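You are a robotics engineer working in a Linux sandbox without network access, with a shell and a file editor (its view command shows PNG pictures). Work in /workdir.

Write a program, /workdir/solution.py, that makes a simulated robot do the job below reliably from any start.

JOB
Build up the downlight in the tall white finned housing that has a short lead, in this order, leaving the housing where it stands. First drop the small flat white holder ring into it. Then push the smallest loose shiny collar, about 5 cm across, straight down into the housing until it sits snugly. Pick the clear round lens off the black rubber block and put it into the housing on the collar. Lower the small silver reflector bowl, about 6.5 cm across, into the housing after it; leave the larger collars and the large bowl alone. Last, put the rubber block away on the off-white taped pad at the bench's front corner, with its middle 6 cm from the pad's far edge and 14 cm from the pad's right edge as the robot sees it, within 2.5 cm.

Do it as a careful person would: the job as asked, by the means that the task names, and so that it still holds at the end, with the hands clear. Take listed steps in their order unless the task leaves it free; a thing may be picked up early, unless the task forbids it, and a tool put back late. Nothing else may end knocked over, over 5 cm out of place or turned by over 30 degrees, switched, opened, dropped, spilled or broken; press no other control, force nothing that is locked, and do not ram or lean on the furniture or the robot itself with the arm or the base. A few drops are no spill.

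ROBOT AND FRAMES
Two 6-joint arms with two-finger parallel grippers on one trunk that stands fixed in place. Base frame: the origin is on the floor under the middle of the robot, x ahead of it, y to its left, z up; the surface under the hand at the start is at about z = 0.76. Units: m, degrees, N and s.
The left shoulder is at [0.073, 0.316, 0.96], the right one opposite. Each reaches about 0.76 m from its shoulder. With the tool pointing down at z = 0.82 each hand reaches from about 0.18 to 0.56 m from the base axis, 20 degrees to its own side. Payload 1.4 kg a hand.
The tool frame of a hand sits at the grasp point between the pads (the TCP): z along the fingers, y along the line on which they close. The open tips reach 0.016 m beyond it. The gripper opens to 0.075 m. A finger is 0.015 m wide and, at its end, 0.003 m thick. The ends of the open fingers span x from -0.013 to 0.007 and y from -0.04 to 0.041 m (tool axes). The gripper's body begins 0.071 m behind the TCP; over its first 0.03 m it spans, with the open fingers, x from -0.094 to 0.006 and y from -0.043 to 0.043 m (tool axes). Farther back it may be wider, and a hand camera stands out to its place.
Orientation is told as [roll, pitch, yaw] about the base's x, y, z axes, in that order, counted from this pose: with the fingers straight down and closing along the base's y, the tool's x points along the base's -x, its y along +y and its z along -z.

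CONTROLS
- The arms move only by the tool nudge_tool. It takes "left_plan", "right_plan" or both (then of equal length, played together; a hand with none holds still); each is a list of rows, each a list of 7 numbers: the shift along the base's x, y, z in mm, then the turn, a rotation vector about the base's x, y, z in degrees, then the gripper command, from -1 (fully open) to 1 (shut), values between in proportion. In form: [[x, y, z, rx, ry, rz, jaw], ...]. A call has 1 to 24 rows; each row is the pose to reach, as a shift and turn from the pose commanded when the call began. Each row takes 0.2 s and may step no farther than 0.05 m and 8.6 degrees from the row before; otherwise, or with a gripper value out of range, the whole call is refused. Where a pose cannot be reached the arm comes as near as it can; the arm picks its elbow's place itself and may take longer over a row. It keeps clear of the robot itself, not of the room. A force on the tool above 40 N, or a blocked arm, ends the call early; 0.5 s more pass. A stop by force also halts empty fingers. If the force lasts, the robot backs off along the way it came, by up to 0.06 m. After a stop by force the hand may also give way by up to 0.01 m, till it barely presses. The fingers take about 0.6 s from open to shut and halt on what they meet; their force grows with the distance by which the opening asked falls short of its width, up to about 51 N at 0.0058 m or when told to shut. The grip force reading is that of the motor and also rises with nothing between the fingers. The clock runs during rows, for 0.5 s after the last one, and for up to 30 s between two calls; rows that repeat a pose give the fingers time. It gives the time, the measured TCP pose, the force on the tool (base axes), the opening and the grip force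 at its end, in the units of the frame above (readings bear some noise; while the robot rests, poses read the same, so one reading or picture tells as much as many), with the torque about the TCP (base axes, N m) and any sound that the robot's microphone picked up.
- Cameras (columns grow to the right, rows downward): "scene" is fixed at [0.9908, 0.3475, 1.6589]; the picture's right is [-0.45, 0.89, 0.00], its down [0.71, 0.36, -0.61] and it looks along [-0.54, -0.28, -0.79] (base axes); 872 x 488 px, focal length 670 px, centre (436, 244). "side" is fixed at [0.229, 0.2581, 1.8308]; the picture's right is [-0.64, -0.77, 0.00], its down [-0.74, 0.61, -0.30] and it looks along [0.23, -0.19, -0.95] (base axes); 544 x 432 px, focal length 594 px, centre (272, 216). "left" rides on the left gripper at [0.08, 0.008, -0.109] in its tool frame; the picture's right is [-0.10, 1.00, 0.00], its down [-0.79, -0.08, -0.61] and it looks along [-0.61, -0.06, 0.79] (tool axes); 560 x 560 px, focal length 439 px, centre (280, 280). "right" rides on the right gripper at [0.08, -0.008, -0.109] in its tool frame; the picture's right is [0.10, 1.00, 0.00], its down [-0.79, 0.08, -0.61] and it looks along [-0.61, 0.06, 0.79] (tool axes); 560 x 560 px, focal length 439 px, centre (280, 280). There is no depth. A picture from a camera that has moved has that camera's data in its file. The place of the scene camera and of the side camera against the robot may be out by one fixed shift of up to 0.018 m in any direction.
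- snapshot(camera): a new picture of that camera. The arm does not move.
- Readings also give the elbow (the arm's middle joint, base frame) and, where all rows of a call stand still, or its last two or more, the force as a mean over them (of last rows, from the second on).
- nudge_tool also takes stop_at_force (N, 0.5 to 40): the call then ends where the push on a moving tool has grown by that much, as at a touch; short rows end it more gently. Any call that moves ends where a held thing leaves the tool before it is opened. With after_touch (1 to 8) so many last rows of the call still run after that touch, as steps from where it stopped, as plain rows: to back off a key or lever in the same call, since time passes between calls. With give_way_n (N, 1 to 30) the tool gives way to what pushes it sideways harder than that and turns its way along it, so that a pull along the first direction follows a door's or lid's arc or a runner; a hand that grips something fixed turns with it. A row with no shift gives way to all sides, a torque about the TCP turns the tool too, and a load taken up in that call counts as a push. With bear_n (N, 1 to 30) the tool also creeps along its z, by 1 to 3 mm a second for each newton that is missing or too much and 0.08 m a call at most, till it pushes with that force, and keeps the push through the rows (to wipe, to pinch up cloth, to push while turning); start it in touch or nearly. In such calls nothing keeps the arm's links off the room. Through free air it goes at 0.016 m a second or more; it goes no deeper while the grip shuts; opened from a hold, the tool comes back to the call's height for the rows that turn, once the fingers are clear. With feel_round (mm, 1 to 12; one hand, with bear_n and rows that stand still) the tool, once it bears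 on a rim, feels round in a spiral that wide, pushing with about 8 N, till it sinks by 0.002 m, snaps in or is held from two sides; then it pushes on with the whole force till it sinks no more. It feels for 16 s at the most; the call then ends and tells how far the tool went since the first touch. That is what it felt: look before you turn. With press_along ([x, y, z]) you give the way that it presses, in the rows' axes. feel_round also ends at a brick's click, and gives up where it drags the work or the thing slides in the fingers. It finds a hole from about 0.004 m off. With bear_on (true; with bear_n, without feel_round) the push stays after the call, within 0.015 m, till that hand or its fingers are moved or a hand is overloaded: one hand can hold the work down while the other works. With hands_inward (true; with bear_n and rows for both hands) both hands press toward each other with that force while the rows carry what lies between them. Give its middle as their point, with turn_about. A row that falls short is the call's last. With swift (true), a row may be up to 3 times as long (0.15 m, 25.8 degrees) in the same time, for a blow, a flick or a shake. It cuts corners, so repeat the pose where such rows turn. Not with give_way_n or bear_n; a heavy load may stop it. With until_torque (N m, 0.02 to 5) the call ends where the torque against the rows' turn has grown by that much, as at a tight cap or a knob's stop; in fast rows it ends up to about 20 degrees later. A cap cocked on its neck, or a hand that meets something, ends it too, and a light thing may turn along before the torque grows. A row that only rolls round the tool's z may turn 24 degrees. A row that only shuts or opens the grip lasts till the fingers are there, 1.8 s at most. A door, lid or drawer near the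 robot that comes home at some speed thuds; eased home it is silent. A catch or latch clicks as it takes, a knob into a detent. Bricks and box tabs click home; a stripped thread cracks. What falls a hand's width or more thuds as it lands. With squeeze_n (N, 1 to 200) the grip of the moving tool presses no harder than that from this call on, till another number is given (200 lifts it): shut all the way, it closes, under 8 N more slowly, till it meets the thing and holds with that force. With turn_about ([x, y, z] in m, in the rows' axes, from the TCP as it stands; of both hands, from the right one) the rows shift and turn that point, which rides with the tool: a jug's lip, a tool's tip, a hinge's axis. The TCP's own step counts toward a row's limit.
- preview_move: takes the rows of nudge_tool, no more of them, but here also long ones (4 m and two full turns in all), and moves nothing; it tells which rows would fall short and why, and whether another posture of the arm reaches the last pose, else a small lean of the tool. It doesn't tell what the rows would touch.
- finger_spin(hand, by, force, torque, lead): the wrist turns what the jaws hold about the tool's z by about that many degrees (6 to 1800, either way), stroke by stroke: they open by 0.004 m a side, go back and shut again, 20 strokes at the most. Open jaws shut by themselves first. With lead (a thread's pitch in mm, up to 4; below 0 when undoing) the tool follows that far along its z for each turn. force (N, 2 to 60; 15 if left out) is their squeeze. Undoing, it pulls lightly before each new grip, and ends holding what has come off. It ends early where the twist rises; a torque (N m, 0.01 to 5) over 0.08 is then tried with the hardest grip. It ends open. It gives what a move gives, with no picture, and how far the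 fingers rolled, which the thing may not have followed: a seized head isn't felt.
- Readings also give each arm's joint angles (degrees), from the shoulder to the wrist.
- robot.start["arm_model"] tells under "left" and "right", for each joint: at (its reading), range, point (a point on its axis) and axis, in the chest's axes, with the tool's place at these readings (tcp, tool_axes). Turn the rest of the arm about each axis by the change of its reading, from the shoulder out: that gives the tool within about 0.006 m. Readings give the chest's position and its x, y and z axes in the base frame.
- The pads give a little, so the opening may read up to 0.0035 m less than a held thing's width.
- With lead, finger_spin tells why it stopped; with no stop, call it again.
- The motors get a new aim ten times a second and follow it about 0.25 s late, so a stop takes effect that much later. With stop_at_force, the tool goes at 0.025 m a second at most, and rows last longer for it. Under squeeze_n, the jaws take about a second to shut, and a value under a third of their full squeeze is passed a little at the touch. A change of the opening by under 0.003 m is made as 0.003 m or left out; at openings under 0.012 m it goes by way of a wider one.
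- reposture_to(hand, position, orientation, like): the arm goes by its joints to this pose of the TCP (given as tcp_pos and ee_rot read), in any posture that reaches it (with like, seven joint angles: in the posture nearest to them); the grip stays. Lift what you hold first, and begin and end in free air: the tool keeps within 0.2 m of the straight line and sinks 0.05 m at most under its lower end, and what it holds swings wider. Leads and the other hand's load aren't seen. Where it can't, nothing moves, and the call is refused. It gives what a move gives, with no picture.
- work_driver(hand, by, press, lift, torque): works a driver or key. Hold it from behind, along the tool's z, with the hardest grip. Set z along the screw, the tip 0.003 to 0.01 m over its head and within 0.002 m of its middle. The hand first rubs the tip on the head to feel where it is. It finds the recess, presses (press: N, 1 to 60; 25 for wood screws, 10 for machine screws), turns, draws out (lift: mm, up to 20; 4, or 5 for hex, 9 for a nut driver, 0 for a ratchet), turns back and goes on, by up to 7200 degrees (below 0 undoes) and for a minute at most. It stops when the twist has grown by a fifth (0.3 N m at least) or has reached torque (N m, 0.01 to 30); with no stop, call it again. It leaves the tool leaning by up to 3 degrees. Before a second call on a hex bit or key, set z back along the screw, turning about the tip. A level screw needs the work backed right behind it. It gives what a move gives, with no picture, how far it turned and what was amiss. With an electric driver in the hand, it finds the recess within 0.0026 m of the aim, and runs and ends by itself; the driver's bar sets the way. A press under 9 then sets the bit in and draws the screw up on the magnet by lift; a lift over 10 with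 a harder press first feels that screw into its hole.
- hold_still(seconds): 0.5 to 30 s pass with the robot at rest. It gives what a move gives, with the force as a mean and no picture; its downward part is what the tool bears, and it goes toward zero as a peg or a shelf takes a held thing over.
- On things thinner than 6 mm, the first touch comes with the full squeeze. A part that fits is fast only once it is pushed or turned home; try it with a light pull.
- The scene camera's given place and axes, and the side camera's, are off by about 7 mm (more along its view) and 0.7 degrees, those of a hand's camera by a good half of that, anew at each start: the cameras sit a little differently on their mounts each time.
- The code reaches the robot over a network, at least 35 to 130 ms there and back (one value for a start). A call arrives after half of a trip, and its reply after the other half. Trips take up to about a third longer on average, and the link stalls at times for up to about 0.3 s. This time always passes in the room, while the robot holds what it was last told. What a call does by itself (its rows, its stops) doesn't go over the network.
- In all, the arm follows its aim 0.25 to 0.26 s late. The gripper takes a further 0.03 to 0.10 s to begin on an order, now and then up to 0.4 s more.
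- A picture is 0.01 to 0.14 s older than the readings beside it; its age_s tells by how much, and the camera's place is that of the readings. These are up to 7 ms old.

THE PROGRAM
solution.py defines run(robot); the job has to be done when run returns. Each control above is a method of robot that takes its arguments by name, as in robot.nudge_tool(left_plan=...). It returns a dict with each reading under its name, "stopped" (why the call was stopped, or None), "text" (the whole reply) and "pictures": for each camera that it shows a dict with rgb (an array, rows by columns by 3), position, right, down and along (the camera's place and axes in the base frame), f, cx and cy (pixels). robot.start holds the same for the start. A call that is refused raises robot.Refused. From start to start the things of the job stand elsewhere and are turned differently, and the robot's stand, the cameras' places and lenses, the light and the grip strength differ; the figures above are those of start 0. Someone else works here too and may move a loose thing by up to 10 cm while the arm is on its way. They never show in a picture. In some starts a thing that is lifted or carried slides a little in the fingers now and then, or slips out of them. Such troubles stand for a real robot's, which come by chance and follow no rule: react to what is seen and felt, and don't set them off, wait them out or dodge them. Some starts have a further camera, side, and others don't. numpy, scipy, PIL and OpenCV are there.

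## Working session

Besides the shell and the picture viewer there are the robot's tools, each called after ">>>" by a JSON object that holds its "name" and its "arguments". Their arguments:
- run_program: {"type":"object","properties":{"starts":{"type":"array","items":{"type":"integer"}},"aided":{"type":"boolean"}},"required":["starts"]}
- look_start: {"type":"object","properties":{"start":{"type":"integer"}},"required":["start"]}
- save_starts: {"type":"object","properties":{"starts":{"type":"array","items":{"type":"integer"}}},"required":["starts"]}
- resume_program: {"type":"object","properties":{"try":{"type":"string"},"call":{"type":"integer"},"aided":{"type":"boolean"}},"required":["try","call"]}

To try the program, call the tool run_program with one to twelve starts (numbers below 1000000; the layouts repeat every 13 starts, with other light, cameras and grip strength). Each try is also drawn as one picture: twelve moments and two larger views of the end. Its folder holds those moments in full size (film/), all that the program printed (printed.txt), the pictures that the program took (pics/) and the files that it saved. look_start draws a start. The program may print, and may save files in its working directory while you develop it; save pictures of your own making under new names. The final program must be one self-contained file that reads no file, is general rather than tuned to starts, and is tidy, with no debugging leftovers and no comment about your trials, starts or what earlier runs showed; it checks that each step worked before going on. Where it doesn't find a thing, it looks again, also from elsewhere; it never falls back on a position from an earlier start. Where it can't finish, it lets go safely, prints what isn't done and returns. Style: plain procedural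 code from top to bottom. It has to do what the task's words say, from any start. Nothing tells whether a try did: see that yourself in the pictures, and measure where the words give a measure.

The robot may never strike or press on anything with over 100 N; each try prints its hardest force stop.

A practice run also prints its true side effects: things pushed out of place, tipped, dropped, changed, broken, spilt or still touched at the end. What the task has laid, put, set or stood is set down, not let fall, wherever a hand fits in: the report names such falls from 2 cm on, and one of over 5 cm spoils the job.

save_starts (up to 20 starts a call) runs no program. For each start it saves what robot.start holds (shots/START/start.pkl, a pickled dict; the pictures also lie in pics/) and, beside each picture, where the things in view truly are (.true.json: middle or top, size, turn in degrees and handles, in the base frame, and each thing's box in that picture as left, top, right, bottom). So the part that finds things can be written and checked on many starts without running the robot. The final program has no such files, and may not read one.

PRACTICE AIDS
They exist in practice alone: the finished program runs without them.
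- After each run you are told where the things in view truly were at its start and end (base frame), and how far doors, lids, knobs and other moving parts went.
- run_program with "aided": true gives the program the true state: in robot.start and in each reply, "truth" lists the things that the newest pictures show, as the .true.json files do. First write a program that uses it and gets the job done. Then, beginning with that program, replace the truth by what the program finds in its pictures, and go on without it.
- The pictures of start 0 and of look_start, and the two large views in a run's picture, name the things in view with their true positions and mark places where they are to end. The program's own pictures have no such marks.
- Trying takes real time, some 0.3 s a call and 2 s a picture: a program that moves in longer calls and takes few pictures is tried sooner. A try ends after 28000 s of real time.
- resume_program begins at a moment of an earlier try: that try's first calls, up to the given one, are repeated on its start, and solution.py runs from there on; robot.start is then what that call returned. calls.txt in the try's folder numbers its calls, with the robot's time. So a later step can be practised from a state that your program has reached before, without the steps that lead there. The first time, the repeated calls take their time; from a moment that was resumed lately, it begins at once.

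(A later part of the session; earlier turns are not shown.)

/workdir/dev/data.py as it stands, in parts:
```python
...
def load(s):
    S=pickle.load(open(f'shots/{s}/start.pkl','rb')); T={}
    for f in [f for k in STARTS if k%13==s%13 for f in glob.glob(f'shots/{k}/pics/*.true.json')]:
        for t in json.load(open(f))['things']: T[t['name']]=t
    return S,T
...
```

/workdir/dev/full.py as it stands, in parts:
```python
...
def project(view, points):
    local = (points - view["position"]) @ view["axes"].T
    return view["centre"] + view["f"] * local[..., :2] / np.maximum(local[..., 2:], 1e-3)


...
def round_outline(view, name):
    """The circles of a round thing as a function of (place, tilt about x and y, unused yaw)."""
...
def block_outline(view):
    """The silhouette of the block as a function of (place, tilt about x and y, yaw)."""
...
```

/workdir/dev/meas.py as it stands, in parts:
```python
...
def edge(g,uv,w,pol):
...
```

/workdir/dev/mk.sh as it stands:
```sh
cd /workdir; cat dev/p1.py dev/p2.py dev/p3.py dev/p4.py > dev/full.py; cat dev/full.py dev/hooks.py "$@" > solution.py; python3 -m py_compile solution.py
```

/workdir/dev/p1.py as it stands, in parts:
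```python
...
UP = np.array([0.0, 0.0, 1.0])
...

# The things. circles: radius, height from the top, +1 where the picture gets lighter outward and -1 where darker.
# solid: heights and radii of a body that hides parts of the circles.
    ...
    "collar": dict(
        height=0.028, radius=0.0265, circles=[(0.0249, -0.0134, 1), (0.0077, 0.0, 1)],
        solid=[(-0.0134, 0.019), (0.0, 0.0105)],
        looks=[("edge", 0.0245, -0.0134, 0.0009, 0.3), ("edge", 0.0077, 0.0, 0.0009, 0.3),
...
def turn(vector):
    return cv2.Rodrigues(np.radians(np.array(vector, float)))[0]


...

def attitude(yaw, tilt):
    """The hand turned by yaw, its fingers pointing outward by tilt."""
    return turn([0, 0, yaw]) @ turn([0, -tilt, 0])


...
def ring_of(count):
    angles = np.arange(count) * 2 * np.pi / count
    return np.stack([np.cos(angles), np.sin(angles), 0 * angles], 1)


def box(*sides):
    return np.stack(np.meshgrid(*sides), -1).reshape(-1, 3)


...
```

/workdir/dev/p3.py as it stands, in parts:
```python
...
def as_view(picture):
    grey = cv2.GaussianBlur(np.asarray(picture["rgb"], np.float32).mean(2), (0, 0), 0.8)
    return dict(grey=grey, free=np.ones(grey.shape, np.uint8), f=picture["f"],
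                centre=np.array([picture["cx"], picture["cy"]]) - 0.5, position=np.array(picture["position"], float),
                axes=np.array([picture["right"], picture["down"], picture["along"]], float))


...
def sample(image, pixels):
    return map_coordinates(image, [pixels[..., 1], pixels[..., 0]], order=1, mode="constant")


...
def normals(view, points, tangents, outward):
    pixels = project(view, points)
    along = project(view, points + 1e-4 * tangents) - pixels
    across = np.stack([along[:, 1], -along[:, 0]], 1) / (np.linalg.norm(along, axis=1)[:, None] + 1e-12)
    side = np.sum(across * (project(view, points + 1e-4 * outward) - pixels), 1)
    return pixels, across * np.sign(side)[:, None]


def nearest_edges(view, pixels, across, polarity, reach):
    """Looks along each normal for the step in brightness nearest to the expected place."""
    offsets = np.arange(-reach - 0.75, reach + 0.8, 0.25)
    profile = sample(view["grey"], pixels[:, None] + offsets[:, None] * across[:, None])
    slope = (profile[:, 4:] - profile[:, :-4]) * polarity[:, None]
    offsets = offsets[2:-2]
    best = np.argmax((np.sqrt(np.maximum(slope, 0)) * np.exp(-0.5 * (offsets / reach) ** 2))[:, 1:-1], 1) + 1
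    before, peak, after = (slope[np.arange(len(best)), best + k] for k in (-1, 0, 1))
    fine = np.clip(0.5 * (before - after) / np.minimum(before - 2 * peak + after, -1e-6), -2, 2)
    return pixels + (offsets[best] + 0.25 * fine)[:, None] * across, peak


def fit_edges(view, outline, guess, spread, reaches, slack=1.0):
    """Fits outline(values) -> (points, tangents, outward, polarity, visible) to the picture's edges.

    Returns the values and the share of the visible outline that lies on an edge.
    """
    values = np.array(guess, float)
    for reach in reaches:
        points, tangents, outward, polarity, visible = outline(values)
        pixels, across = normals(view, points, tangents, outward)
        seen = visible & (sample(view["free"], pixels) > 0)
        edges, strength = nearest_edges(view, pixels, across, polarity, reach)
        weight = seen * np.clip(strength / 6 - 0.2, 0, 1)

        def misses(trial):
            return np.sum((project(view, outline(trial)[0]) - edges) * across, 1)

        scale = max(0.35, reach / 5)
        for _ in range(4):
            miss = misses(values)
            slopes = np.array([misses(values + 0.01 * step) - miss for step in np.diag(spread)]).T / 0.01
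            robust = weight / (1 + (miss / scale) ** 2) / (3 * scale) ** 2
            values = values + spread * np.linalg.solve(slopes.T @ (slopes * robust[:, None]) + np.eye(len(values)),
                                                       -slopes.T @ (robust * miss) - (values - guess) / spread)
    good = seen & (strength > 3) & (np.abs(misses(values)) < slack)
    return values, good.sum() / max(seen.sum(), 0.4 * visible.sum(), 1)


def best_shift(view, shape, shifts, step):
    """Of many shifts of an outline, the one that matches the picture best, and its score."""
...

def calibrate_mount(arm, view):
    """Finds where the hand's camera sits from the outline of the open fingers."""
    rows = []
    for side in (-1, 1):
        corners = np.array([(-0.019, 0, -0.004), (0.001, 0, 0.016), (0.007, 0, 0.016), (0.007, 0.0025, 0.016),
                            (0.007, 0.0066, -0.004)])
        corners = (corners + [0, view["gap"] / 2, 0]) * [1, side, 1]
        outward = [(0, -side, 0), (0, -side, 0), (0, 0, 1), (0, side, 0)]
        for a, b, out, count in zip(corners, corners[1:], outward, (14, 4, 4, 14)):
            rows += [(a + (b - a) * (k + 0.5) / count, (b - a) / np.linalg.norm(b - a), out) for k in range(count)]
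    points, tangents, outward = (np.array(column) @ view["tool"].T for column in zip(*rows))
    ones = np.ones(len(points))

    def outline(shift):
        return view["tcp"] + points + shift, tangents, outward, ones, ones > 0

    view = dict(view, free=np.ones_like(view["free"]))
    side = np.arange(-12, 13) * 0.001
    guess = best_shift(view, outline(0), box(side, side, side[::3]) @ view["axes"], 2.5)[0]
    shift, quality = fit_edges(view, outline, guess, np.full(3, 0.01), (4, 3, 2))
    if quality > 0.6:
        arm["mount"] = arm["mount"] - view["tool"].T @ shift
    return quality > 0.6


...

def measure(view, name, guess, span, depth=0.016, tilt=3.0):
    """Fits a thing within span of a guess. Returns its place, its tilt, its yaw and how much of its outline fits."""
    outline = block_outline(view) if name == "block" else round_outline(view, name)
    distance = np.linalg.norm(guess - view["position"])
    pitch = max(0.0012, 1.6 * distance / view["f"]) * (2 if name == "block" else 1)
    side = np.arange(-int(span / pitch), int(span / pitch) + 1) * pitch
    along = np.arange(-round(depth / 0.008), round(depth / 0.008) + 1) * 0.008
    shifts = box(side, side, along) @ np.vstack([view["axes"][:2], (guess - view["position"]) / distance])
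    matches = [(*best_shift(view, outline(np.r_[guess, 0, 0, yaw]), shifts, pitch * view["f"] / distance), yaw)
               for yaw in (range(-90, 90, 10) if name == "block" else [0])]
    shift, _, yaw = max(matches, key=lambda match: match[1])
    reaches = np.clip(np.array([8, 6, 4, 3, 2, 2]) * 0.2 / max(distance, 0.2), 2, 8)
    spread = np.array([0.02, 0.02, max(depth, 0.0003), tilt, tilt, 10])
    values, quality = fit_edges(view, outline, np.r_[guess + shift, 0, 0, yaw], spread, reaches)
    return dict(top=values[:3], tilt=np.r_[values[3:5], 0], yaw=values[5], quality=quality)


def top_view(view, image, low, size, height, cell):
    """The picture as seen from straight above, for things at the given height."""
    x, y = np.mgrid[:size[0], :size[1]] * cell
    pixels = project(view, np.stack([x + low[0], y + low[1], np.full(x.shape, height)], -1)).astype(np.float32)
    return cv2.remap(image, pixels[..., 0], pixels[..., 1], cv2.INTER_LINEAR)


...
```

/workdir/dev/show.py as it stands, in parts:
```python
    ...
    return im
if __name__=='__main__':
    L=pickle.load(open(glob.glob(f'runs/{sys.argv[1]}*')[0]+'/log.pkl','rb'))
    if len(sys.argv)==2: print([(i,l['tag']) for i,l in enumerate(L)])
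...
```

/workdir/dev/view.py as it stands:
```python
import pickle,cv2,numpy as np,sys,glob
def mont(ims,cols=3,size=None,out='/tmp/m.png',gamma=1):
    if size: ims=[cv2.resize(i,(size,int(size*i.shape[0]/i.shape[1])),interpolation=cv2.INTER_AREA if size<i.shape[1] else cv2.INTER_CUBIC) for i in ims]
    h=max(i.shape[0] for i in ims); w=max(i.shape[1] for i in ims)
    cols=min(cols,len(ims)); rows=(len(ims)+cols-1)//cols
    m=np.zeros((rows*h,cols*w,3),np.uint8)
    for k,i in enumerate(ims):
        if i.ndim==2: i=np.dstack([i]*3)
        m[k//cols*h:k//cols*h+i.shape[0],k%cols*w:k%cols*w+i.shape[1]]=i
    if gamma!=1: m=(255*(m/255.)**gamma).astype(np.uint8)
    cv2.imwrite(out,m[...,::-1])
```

View /workdir/runs/018_start1/film.png

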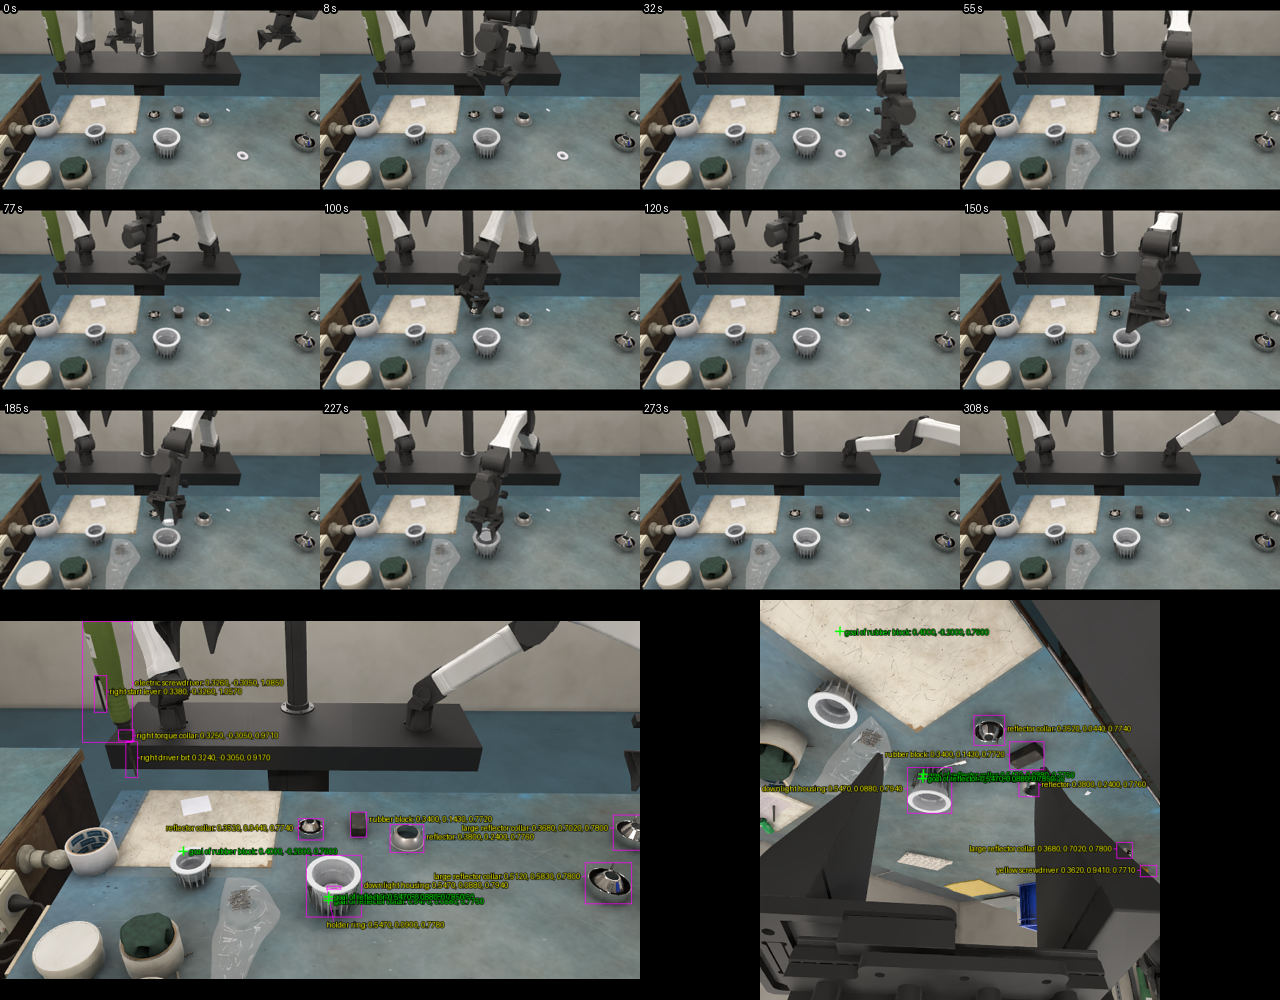

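```bash
cd /workdir; cat > dev/lg.py <<'E'
import sys; sys.path.insert(0,'/workdir/dev')
from view import *
import full
from full import *
np.set_printoptions(precision=2,suppress=True,linewidth=200)
_C={}
def logs(run):
    if run not in _C: _C[run]=pickle.load(open(glob.glob(f'/workdir/runs/{int(run):03d}_*')[0]+'/log.pkl','rb'))
    return _C[run]
def unpack(l):
    v=dict(l['view']); rgb=cv2.imdecode(v['jpg'],1); v['rgb']=rgb
    v['grey']=cv2.GaussianBlur(rgb.astype('f4').mean(2),(0,0),.8)
    v['free']=np.unpackbits(v['free'])[:rgb.shape[0]*rgb.shape[1]].reshape(rgb.shape[:2])
    return v
def draw(l,half=110,K=1.8,found=None,dots=True,gamma=.8,mask=False,v=None):
    v=v or unpack(l); f=found or l['found']; name=l['name']
    im=(255*(v['rgb']/255.)**gamma).astype('u1')
    if mask: im[v['free']==0,2]=160
    c=project(v,f['top']); 
    if half is None: c=np.array(im.shape[1::-1])/2; half=max(im.shape)/2
    M=np.array([[K,0,K*(half-c[0])],[0,K,K*(half-c[1])]]); n=int(2*half*K)
    im=cv2.warpAffine(im,M,(n,n),flags=cv2.INTER_CUBIC)
    if dots:
        o=(block_outline(v) if name=='block' else round_outline(v,name))(np.r_[f['top'],f['tilt'][:2],f['yaw']])
        for u in project(v,o[0][o[4]][::2])@M[:,:2].T+M[:,2]: cv2.circle(im,(int(round(u[0])),int(round(u[1]))),1,(255,0,0),-1)
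    cv2.putText(im,'%s q%.2f'%(l.get('lab',l['tag']),f['quality']),(4,14),0,.45,(255,255,0),1)
    return im
if __name__=='__main__':
    kw=eval(sys.argv[2]) if len(sys.argv)>2 else {}
    cols=kw.pop('cols',3); ims=[]
    for part in sys.argv[1].split():
        r,idx=part.split(':'); L=logs(r)
        for i in eval('['+idx+']'):
            L[i]['lab']=f"{r}:{i} "+L[i]['tag'][-22:]; ims.append(draw(L[i],**kw))
    mont(ims,cols=cols)
E
python3 dev/lg.py "18:22,23,25,27,29,36,31,38,18"; sed -n 120,175p runs/018_start1/printed.txt | cut -c1-200
```

```text
   [45] confirm housing [546.4  86.8 827.8] d [1.4 1.3 0.8] tilt [-0.9 -0.5]  q 0.77
   [46] see_load lens [547.9  86.8 842.1] d [ 1.9 -0.5  5.2] tilt [0.7 4.2]  q 0.50
   [47] confirm housing [546.6  87.6 828.9] d [0.5 0.4 1.1] tilt [-0.2 -0.1]  q 0.68
   [48] see_load lens [548.2  91.6 841.5] d [ 0.7  4.  -2. ] tilt [-2.8  4.1]  q 0.46
   [49] confirm housing [545.5  85.4 829.5] d [-1.1 -2.3  0.6] tilt [0.3 0.1]  q 0.67
   [50] see_load lens [546.1  78.2 835. ] d [ 0.5 -6.8 -8.6] tilt [-0.2 -0.5]  q 0.55
   [51] confirm housing [547.1  84.9 829.4] d [ 1.6 -0.4 -0.2] tilt [0.5 1. ]  q 0.95
   [52] see_load lens [541.1  87.1 842.4] d [-6.2  2.8  4.3] tilt [ 0.6 -0.6]  q 0.51
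   [53] confirm housing [548.2  87.1 828.2] d [ 0.7  2.4 -1.3] tilt [-0.1  0.2]  q 0.94
   [54] see_load lens [557.8  83.  827.5] d [ 8.7 -3.9 -7.9] tilt [0.8 2.8]  q 0.47
   [55] confirm housing [548.   87.  828.5] d [-0.3 -0.1  0.3] tilt [ 0.1 -0. ]  q 0.93
   [56] see_load lens [557.3  83.4 829.6] d [ 9.3 -3.5 -5.7] tilt [1.3 0.5]  q 0.58
   [57] confirm housing [547.7  85.3 829.4] d [-0.3 -1.7  0.9] tilt [ 0.  -0.1]  q 0.90
< raised line_up RuntimeError('the lens would not line up with the housing')
< raised put_in RuntimeError('the lens would not line up with the housing')
lens: the lens would not line up with the housing
> let_go [] t=184.6 call=221
> lower_till_borne [] t=189.2 call=226
<  tip [330.2 142.7 774.7] gap 43.6 F [ 2.2 -0.3  0. ] 
  release lens top [342.5 134.8 767.7] off [12.3 -8.  -7. ]
  TRUE lens ([0.331, 0.145, 0.785], 0, [0.784, 0.787])
  TRUE housing ([0.547, 0.088, 0.794], 0, [0.76, 0.828])
  TRUE lens ([0.331, 0.145, 0.785], 0, [0.784, 0.787])
  TRUE housing ([0.547, 0.088, 0.794], 0, [0.76, 0.828])
> lies_in_housing ['lens'] t=200.4 call=239
   [58] lies_in_housing housing [548.1  87.1 829. ] d [ 0.5  1.8 -0.3] tilt [0.1 0.2]  q 0.93
   [59] lies_in_housing lens [546.3  77.8 803.3] d [-1.8 -9.3 -4.7] tilt [ 0.2 -0.3]  q 0.17
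<  tip [594.7  85.6 912.1] gap 74.6 F [-9.1  2.2 -1.6] False
> locate ['lens'] t=203.2 call=242
   [60] confirm lens [328.8 143.6 785.6] d [ 0.3  0.1 -1.4] tilt [ 0.  -0.3]  q 1.00
> take ['lens', 23] t=207.4 call=247
   [61] take block [331.9 146.8 782.2] d [ 4.   3.3 -0.2] tilt [0. 0.] yaw 29 q 0.22
   [62] confirm lens [330.1 142.6 784.9] d [ 2.2 -1.  -0.6] tilt [ 0.9 -1.8]  q 0.94
   [63] confirm lens [328.9 142.  785.3] d [0.4 0.2 0.4] tilt [ 0.4 -0.2]  q 0.99
   [64] see_load lens [330.1 140.7 804.8] d [ 2.2 -2.4  0.1] tilt [1.4 1.6]  q 0.84
> put_in ['lens'] t=218.2 call=259
> line_up [] t=218.2 call=259
   [65] see_load lens [543.5  86.3 846.8] d [-1.5 -0.1 -0.1] tilt [1.1 0.4]  q 1.00
   [66] confirm housing [546.4  86.5 827.5] d [1.4 1.  0.5] tilt [-1.3  2.2]  q 0.97
   [67] see_load lens [547.5  87.6 834. ] d [0.8 0.  0.8] tilt [1.3 0.8]  q 1.00
   [68] confirm housing [546.8  87.2 828.5] d [-0.7  0.1  0.9] tilt [-0.6 -1.2]  q 0.74
  release lens top [545.4  87.1 809.8] off [ 0.1 -0.1  6.1]
  TRUE lens ([0.547, 0.089, 0.807], 4, [0.804, 0.81])
  TRUE housing ([0.547, 0.088, 0.794], 0, [0.76, 0.828])
  TRUE lens ([0.546, 0.089, 0.781], 1, [0.779, 0.783])
  TRUE housing ([0.547, 0.089, 0.795], 1, [0.76, 0.83])
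> lies_in_housing ['lens'] t=233.1 call=277
   [69] lies_in_housing housing [546.3  88.2 830.1] d [-0.2  0.9  1.6] tilt [0.7 0.9]  q 0.96
   [70] lies_in_housing lens [543.9  84.3 802.8] d [-2.1 -4.2 -6.3] tilt [-0.6 -1.7]  q 0.31
<  tip [590.9  89.1 910.9] gap 48.4 F [-8.8  1.3 -3.9] False
> locate ['lens'] t=236.2 call=281
   [71] confirm lens [512.9 673.6 791.2] d [-4.6 -0.9  4.2] tilt [0.8 0.3]  q 0.72
> take ['lens', 27] t=242.3 call=288
   [72] take block [514.4 672.7 791.3] d [0.6 1.3 2.2] tilt [-0.1 -0. ] yaw -18 q 0.35
   [73] confirm lens [522.2 679.  791.7] d [ 8.4  7.6 -0.4] tilt [ 1.4 -1.2]  q 0.60
   [74] confirm lens [523.  676.7 787.6] d [ 1.8 -1.1 -3.7] tilt [0.6 1. ]  q 0.57
```

View /tmp/m.png

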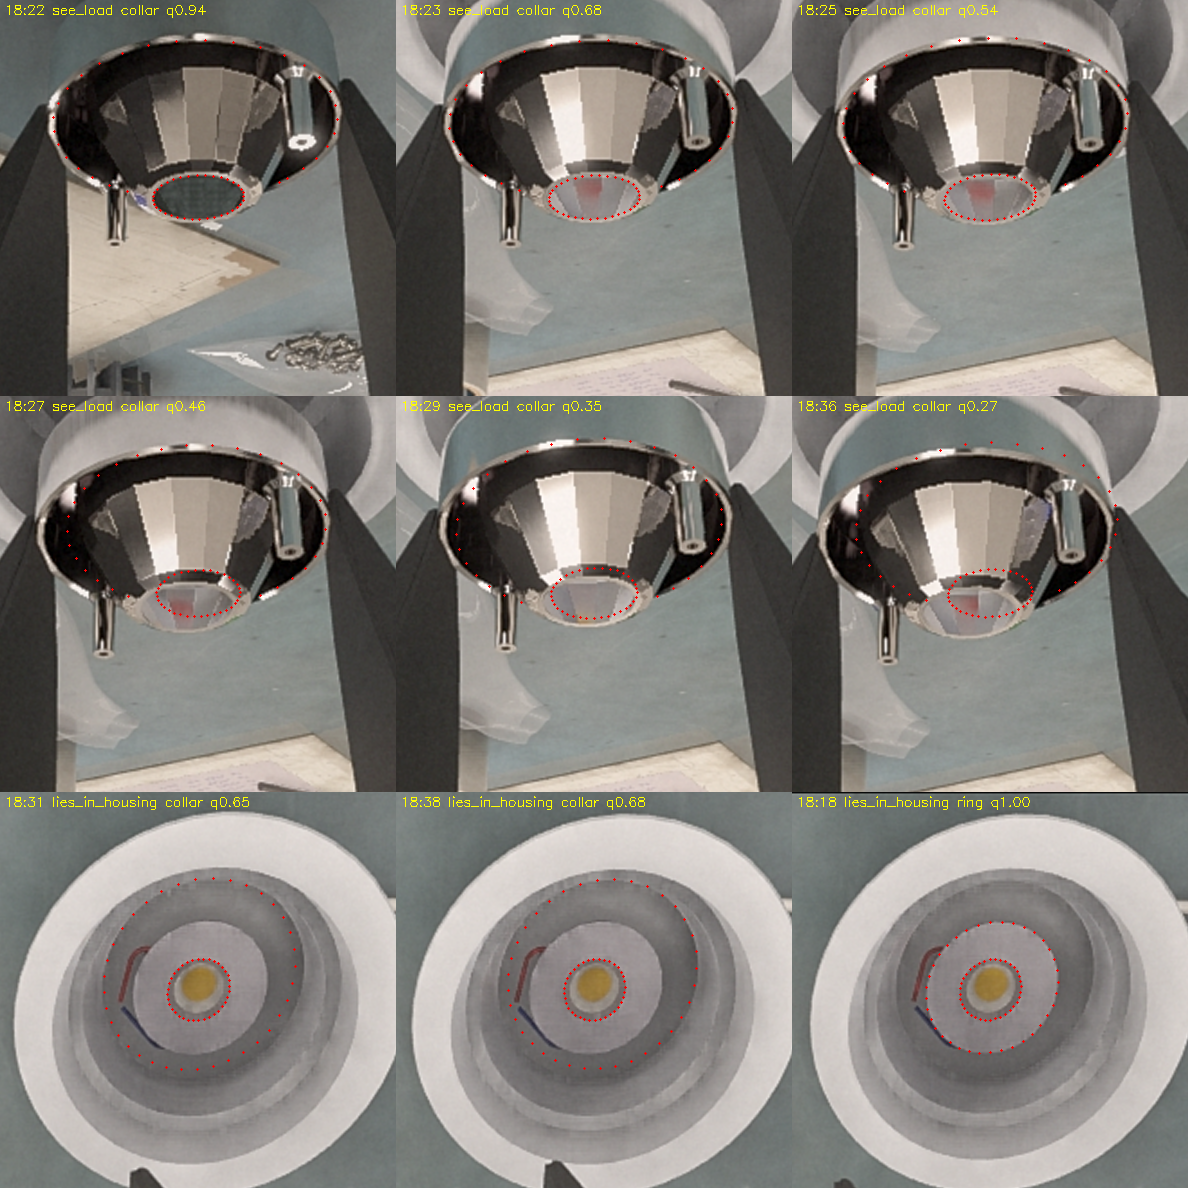

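```bash
cd /workdir; python3 dev/lg.py "18:43,44,46,48,50,52,65,67,70" "dict(half=130,K=1.5)"
```

```text
(no output)
```

View /tmp/m.png

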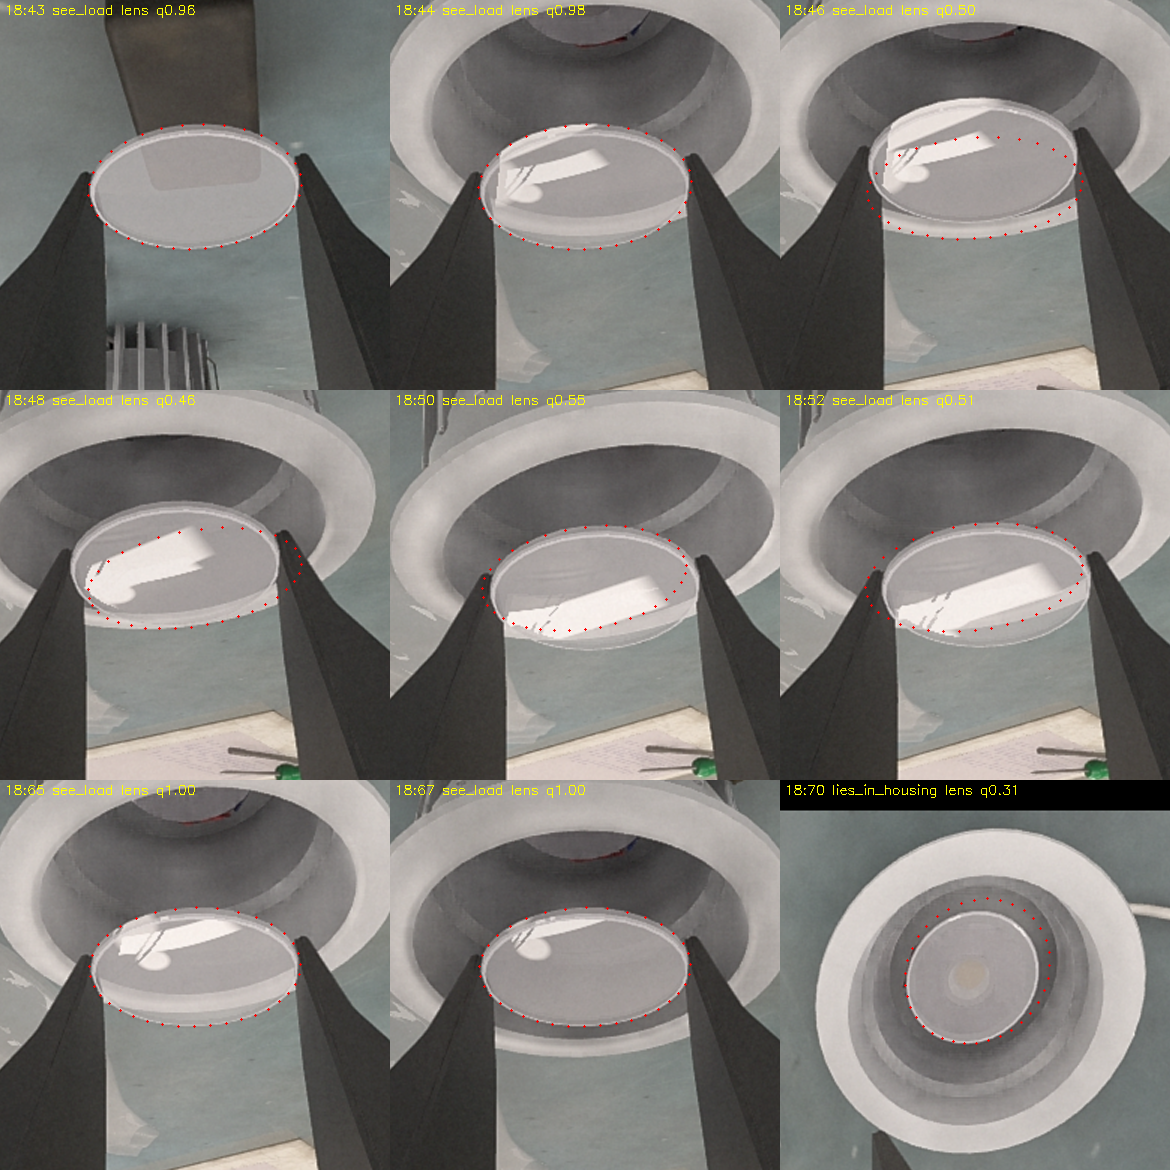

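```bash
cd /workdir; cp dev/p3.py dev/p3_v1.py; cp dev/p4.py dev/p4_v1.py; python3 - <<'E'
s=open('dev/p3.py').read()
s=s.replace('''    return dict(grey=grey, free=np.ones(grey.shape, np.uint8), f=picture["f"],''','''    return dict(grey=grey, slopes=np.gradient(grey)[::-1], free=np.ones(grey.shape, np.uint8), f=picture["f"],''')
a=s.index('def nearest_edges'); b=s.index('def calibrate_mount')
s=s[:a]+'''def nearest_edges(view, pixels, across, polarity, reach):
    """Looks along each normal for the nearest edge that runs the right way. Returns the edges and their strength."""
    offsets = np.arange(-reach - 0.25, reach + 0.3, 0.25)
    places = pixels[:, None] + offsets[:, None] * across[:, None]
    x, y = (sample(slope, places) for slope in view["slopes"])
    slope, skew = x * across[:, :1] + y * across[:, 1:], np.abs(x * across[:, 1:] - y * across[:, :1])
    slope = np.where(polarity[:, None] == 0, np.abs(slope), slope * polarity[:, None])
    before, peak, after = slope[:, :-2], slope[:, 1:-1], slope[:, 2:]
    strength = peak * (peak >= before) * (peak > after) * (skew[:, 1:-1] < 0.4 * peak)
    best = np.arange(len(pixels)), np.argmax(np.sqrt(np.clip(strength, 0, 12)) * np.exp(-(offsets[1:-1] / reach) ** 2), 1)
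    fine = 0.5 * (before - after)[best] / np.minimum((before - 2 * peak + after)[best], -1e-6)
    return pixels + (offsets[1:-1][best[1]] + 0.25 * np.clip(fine, -1, 1))[:, None] * across, strength[best]


def fit_edges(view, outline, guess, spread, reaches, slack=1.0):
    """Fits outline(values) -> (points, tangents, outward, polarity, visible) to the picture's edges.

    Returns the values and the share of the visible outline that lies on an edge.
    """
    values = np.array(guess, float)
    for reach in reaches:
        points, tangents, outward, polarity, visible = outline(values)
        pixels, across = normals(view, points, tangents, outward)
        seen = visible & (sample(view["free"], pixels) > 0)
        edges, strength = nearest_edges(view, pixels, across, polarity, reach)
        weight, scale = seen * np.clip(strength / 4 - 0.25, 0, 1), max(0.35, reach / 5)
        slopes = np.array([np.sum((project(view, outline(values + 0.01 * step)[0]) - pixels) * across, 1)
                           for step in np.diag(spread)]).T / 0.01
        miss, change = np.sum((pixels - edges) * across, 1), np.zeros(len(values))
        for _ in range(5):
            robust = weight / (1 + ((miss + slopes @ change) / scale) ** 2) / (3 * scale) ** 2
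            change = np.linalg.solve(slopes.T @ (slopes * robust[:, None]) + np.eye(len(values)),
                                     -slopes.T @ (robust * miss) - (values - guess) / spread)
        values = values + spread * change
    good = seen & (strength > 2) & (np.abs(miss + slopes @ change) < slack)
    return values, good.sum() / max(seen.sum(), 0.4 * visible.sum(), 1)


def best_fit(view, outline, starts, shifts, spread, blur):
    """Tries each start of an outline at every shift, and fits the few that match best to within blur pixels."""
    x, y = view["slopes"]
    steep = np.hypot(x, y) + 1e-3
    strong, disc = np.clip(steep / 3 - 0.33, 0, 1) * view["free"], cv2.getStructuringElement(2, (2 * blur + 1,) * 2)
    facing = np.array([cv2.dilate(strong * np.clip(((x * a + y * b) / steep - 0.87) / 0.1, 0, 1), disc)
                       for a, b, _ in ring_of(16).tolist()])
    matches = []
    for start in starts:
        points, tangents, outward, polarity, visible = outline(start)
        keep = np.flatnonzero(visible)[::2]
        across = normals(view, points, tangents, outward)[1][keep] * np.where(polarity[keep] < 0, -1, 1)[:, None]
        way = np.round(np.arctan2(across[:, 1], across[:, 0]) * 8 / np.pi).astype(int) % 16
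        pixels = np.clip(np.round(project(view, points[keep] + shifts[:, None])), 0, np.array(x.shape[::-1]) - 1).astype(int)
        scores = np.maximum(*(facing[k, pixels[..., 1], pixels[..., 0]]
                              for k in (way, (way + 8 * (polarity[keep] == 0)) % 16))).mean(1)
        matches += [(scores[k], np.r_[start[:3] + shifts[k], start[3:]]) for k in np.argsort(-scores)[:3]]
    starts = starts[:1] + [start for _, start in sorted(matches, key=lambda match: -match[0])[:5]]
    fits = [fit_edges(view, outline, start, spread, (blur + 3, blur + 2, 3, 2, 2)) for start in starts]
    return max([(*fits[0], 0.04)] + [(*fit, 0) for fit in fits[1:]], key=lambda fit: fit[1] + fit[2])[:2]


'''+s[b:]
s=s.replace('''    guess = best_shift(view, outline(0), box(side, side, side[::3]) @ view["axes"], 2.5)[0]
    shift, quality = fit_edges(view, outline, guess, np.full(3, 0.01), (4, 3, 2))
''','''    shift, quality = best_fit(view, outline, [np.zeros(3)], box(side, side, side[::3]) @ view["axes"], np.full(3, 0.01), 2)
''')
a=s.index('def measure('); b=s.index('def top_view')
s=s[:a]+'''def measure(view, name, guess, shifts, angles, spread):
    """Fits a thing, tried at these shifts from a guess and these (tilt about x and y, yaw).

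    Returns its place, its tilt, its yaw and how much of its outline fits.
    """
    outline = block_outline(view) if name == "block" else round_outline(view, name)
    values, quality = best_fit(view, outline, [np.r_[guess, start] for start in angles], shifts, np.array(spread), 2)
    return dict(top=values[:3], tilt=np.r_[values[3:5], 0], yaw=values[5], quality=quality)


def measure_standing(view, name, guess, span, depth=0.016, tilt=3.0):
    """Fits a thing that stands about level, within span of a guess across the line of sight and depth along it."""
    distance = np.linalg.norm(guess - view["position"])
    pitch = 3.5 * distance / view["f"]
    side = np.arange(-round(span / pitch), round(span / pitch) + 1) * pitch
    along = np.arange(-round(depth / 0.008), round(depth / 0.008) + 1) * 0.008
    shifts = box(side, side, along) @ np.vstack([view["axes"][:2], (guess - view["position"]) / distance])
    angles = [(0, 0, yaw) for yaw in (range(-90, 90, 6) if name == "block" else [0])]
    return measure(view, name, guess, shifts, angles, [0.02, 0.02, max(depth, 0.0003), tilt, tilt, 10])


def measure_held(view, name, guess, axis):
    """Fits a thing in the fingers, where it can slide along the pads and swing about the line between them."""
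    side = np.arange(-9, 10) * 0.001
    shifts = box(side, [0], side) @ view["tool"].T
    closing = view["tool"][:, 1]
    yaw = np.degrees(np.arctan2(-closing[0], closing[1]))
    angles = [(*turn_onto(UP, turn(swing * closing) @ axis)[:2], yaw) for swing in sorted(range(-32, 33, 4), key=abs)]
    return measure(view, name, guess, shifts, angles, [0.004, 0.004, 0.004, 4, 4, 4])


'''+s[b:]
open('dev/p3.py','w').write(s)
s=open('dev/p1.py').read()
s=s.replace('(0.0077, 0.0, 1)],\n        solid','(0.0077, 0.0, 0)],\n        solid')
s=s.replace("+1 where the picture gets lighter outward and -1 where darker.","and whether the picture gets lighter outward (1), darker (-1) or either (0).")
s=s.replace('''def attitude(yaw''','''def turn_onto(a, b):
    """The shortest turn from one direction to another."""
    axis = np.cross(a, b)
    return axis / (np.linalg.norm(axis) + 1e-12) * np.degrees(np.arctan2(np.linalg.norm(axis), a @ b))


def attitude(yaw''')
open('dev/p1.py','w').write(s)
s=open('dev/lg.py').read()
s=s.replace("    v['free']=np","    v['slopes']=np.gradient(v['grey'])[::-1]\n    v['free']=np")
open('dev/lg.py','w').write(s)
E
sh dev/mk.sh; cat > dev/t5.py <<'E'
from lg import *
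import time
L=logs(18); prev={}
for i,l in enumerate(L):
    v=unpack(l); g,span,depth,tilt=l['args']; t=time.time(); n=l['name']
    if l['tag'].startswith('see_load'):
        if i in (4,10,22,35,43,64): axis=UP
        else: g=v['tcp']+v['tool']@prev[0]; axis=v['tool']@prev[1]
        f=measure_held(v,n,g,axis); prev=(v['tool'].T@(f['top']-v['tcp']),v['tool'].T@turn(f['tilt'])@UP); ex=(prev[0]*1e3,round(float(np.degrees(np.arctan2(prev[1][0],-prev[1][2]))),1),round(float(np.degrees(prev[1][1])),1))
    else: f=measure_standing(v,n,g,span,depth,tilt); ex=''
    print(i,l['tag'],'q %.2f -> %.2f'%(l['found']['quality'],f['quality']),'' if ex else (f['top']-l['found']['top'])*1e3,ex,'%.2fs'%(time.time()-t))
class A(dict): pass
for i in (0,2,5):
    arm=dict(mount=np.zeros(3)); print(calibrate_mount(arm,unpack(L[i])),arm['mount']*1e3)
E
python3 dev/t5.py
```

```text
0 confirm housing q 0.94 -> 0.93 [ 0.01 -0.06 -0.07]  0.07s
1 confirm ring q 1.00 -> 0.99 [ 0.05  0.07 -0.12]  0.04s
2 confirm ring q 1.00 -> 1.00 [ 0.16 -0.02 -0.17]  0.09s
3 confirm ring q 1.00 -> 1.00 [ 0.16  0.01 -0.12]  0.04s
4 see_load ring q 0.93 -> 0.91  (array([ 3.23,  0.09, 14.17]), -23.3, 0.1) 0.08s
5 lies_in_housing housing q 0.93 -> 0.89 [-0.03  0.1  -0.19]  0.09s
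6 lies_in_housing ring q 0.18 -> 0.18 [ 6.33 -1.    2.3 ]  0.04s
7 confirm ring q 1.00 -> 1.00 [ 0.17  0.   -0.41]  0.04s
8 confirm ring q 1.00 -> 1.00 [ 0.13 -0.08 -0.16]  0.09s
9 confirm ring q 1.00 -> 1.00 [-0.12  0.09  0.12]  0.05s
10 see_load ring q 0.99 -> 0.98  (array([ 7.67,  0.09, 12.6 ]), -24.0, 0.3) 0.08s
11 see_load ring q 0.60 -> 0.76  (array([ 7.56,  0.08, 12.76]), -23.9, 0.1) 0.08s
12 confirm housing q 0.96 -> 0.98 [ 0.01 -0.   -0.  ]  0.07s
13 see_load ring q 0.96 -> 0.95  (array([ 7.68,  0.1 , 12.52]), -24.0, 0.1) 0.08s
14 confirm housing q 0.96 -> 0.97 [-0.02  0.01  0.06]  0.07s
15 see_load ring q 0.96 -> 0.96  (array([ 7.57,  0.11, 12.75]), -23.9, 0.1) 0.08s
16 confirm housing q 0.82 -> 0.97 [ 1.2  -0.62 -0.17]  0.07s
17 lies_in_housing housing q 0.96 -> 0.95 [ 0.04 -0.03 -0.05]  0.09s
18 lies_in_housing ring q 1.00 -> 0.99 [ 0.    0.01 -0.07]  0.04s
19 confirm collar q 0.90 -> 0.88 [ 0.34 -0.34 -1.18]  0.04s
20 confirm collar q 0.91 -> 0.87 [ 0.09 -0.11 -0.18]  0.07s
21 confirm collar q 0.91 -> 0.89 [ 0.05 -0.04 -0.07]  0.05s
22 see_load collar q 0.94 -> 0.93  (array([-2.78,  0.07, -3.27]), -23.7, -0.3) 0.08s
23 see_load collar q 0.68 -> 0.67  (array([-3.08,  0.12, -2.87]), -23.8, -0.0) 0.09s
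24 confirm housing q 0.69 -> 0.82 [ 0.83 -0.44  0.04]  0.07s
25 see_load collar q 0.54 -> 0.69  (array([-3.46,  0.05, -2.28]), -23.5, -0.0) 0.08s
26 confirm housing q 0.71 -> 0.88 [ 0.84 -0.38  0.06]  0.07s
27 see_load collar q 0.46 -> 0.66  (array([-2.64, -0.08, -3.58]), -24.2, -0.4) 0.10s
28 confirm housing q 0.68 -> 0.88 [ 0.89 -0.45  0.03]  0.08s
29 see_load collar q 0.35 -> 0.64  (array([-2.5 ,  0.12, -3.79]), -24.4, -0.1) 0.08s
30 lies_in_housing housing q 0.94 -> 0.95 [-0.01  0.08 -0.19]  0.10s
31 lies_in_housing collar q 0.65 -> 0.64 [ 0.    0.14 -0.62]  0.04s
32 confirm collar q 0.90 -> 0.85 [ 0.34 -0.31 -1.23]  0.04s
33 confirm collar q 0.93 -> 0.90 [-0.01 -0.05 -0.01]  0.08s
34 confirm collar q 0.92 -> 0.88 [ 0.07 -0.05 -0.11]  0.04s
35 see_load collar q 0.94 -> 0.89  (array([-0.83,  0.11, -2.29]), -24.1, -0.2) 0.08s
36 see_load collar q 0.27 -> 0.66  (array([-1.2 ,  0.18, -1.78]), -23.9, 0.1) 0.10s
37 lies_in_housing housing q 0.93 -> 0.93 [ 0.01  0.05 -0.08]  0.08s
38 lies_in_housing collar q 0.68 -> 0.46 [ -0.97   2.25 -12.03]  0.04s
39 confirm lens q 1.00 -> 1.00 [-0.07  0.07  0.28]  0.03s
40 take block q 0.94 -> 0.89 [0.08 0.02 0.03]  0.07s
41 confirm lens q 1.00 -> 0.96 [-0.13  0.02  0.17]  0.05s
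42 confirm lens q 1.00 -> 0.97 [ 0.02 -0.04  0.07]  0.04s
43 see_load lens q 0.96 -> 1.00  (array([ 1.26, -0.24, 10.5 ]), -23.0, 0.2) 0.06s
44 see_load lens q 0.98 -> 0.85  (array([-0.99, -1.1 , 15.56]), -19.3, 1.5) 0.06s
45 confirm housing q 0.77 -> 0.96 [ 0.87 -0.39  0.06]  0.06s
46 see_load lens q 0.50 -> 0.96  (array([ 1.35, -0.15, 13.18]), -23.2, 0.6) 0.06s
47 confirm housing q 0.68 -> 0.93 [ 0.97 -0.46 -0.01]  0.06s
48 see_load lens q 0.46 -> 0.66  (array([ 1.69,  0.42, 12.44]), -23.2, -1.0) 0.06s
49 confirm housing q 0.67 -> 0.93 [ 1.33 -0.73 -0.06]  0.07s
50 see_load lens q 0.55 -> 0.90  (array([-0.11, -0.08, 12.66]), -22.2, 0.6) 0.06s
51 confirm housing q 0.95 -> 0.96 [ 0.01 -0.   -0.01]  0.06s
52 see_load lens q 0.51 -> 0.98  (array([ 0.34, -0.08, 11.91]), -22.5, 0.7) 0.06s
53 confirm housing q 0.94 -> 0.94 [-0.12  0.02  0.04]  0.06s
54 see_load lens q 0.47 -> 0.84  (array([ 0.81, -0.05, 11.23]), -22.8, 0.6) 0.06s
55 confirm housing q 0.93 -> 0.89 [-0.01  0.01  0.03]  0.07s
56 see_load lens q 0.58 -> 0.90  (array([ 0.54, -0.03, 11.6 ]), -22.7, 0.6) 0.06s
57 confirm housing q 0.90 -> 0.90 [-0.02 -0.01 -0.01]  0.08s
58 lies_in_housing housing q 0.93 -> 0.92 [ 0.02  0.03 -0.07]  0.10s
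59 lies_in_housing lens q 0.17 -> 0.29 [-2.52  2.32 -0.64]  0.03s
60 confirm lens q 1.00 -> 1.00 [-0.07  0.08  0.34]  0.03s
61 take block q 0.22 -> 0.42 [ 1.24 -5.65  1.9 ]  0.07s
62 confirm lens q 0.94 -> 0.94 [-0.13 -0.11  0.19]  0.05s
63 confirm lens q 0.99 -> 0.99 [ 0.04  0.02 -0.03]  0.04s
64 see_load lens q 0.84 -> 0.98  (array([ 2.58,  0.13, 10.32]), -23.3, -0.7) 0.06s
65 see_load lens q 1.00 -> 0.96  (array([ 2.83,  0.14, 10.21]), -23.6, -0.8) 0.05s
66 confirm housing q 0.97 -> 0.95 [-0.02 -0.02 -0.01]  0.07s
67 see_load lens q 1.00 -> 1.00  (array([ 2.74,  0.09, 10.37]), -23.5, -0.8) 0.06s
68 confirm housing q 0.74 -> 0.97 [ 1.13 -0.57  0.02]  0.07s
69 lies_in_housing housing q 0.96 -> 0.98 [ 0.    0.02 -0.06]  0.08s
70 lies_in_housing lens q 0.31 -> 0.33 [ 1.5  -0.92  1.42]  0.03s
71 confirm lens q 0.72 -> 0.56 [ 0.71  0.22 -0.87]  0.03s
72 take block q 0.35 -> 0.35 [-0.67 -0.34  0.5 ]  0.07s
73 confirm lens q 0.60 -> 0.40 [-14.59   7.65  14.46]  0.05s
74 confirm lens q 0.57 -> 0.49 [-0.75  0.29  0.22]  0.04s
75 confirm lens q 0.66 -> 0.49 [ 1.27  1.42 -2.33]  0.04s
76 take block q 0.37 -> 0.34 [ 1.41 -0.63  2.23]  0.06s
77 confirm lens q 0.43 -> 0.49 [-5.68 -2.42  6.49]  0.05s
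78 confirm lens q 0.61 -> 0.47 [-6.7  -6.33 11.73]  0.03s
79 take block q 0.42 -> 0.35 [-2.19 -4.33  0.06]  0.06s
80 confirm lens q 0.40 -> 0.44 [-2.02 -2.85  1.56]  0.07s
81 confirm lens q 0.17 -> 0.11 [ -5.17 -23.68  11.17]  0.05s
82 confirm lens q 0.50 -> 0.39 [-0.42 -1.23  2.  ]  0.04s
83 confirm lens q 0.46 -> 0.39 [-11.08  -9.78  27.47]  0.03s
84 confirm lens q 0.43 -> 0.39 [-4.52 -4.99 13.55]  0.04s
85 confirm lens q 0.47 -> 0.21 [ -9.05 -10.05  16.76]  0.04s
86 confirm lens q 0.53 -> 0.44 [-23.18  -0.49  29.71]  0.03s
87 confirm lens q 0.57 -> 0.51 [-2.96 -2.37  7.22]  0.04s
88 take block q 0.33 -> 0.32 [-3.96 -2.09 -0.33]  0.07s
89 confirm lens q 0.56 -> 0.46 [-9.11 -1.57 10.11]  0.05s
90 confirm lens q 0.43 -> 0.29 [-8.46  1.11  9.83]  0.04s
True [-1.66  0.88 -1.2 ]
True [ 0.4  -0.02 -1.61]
True [ 0.4   0.   -2.26]
```

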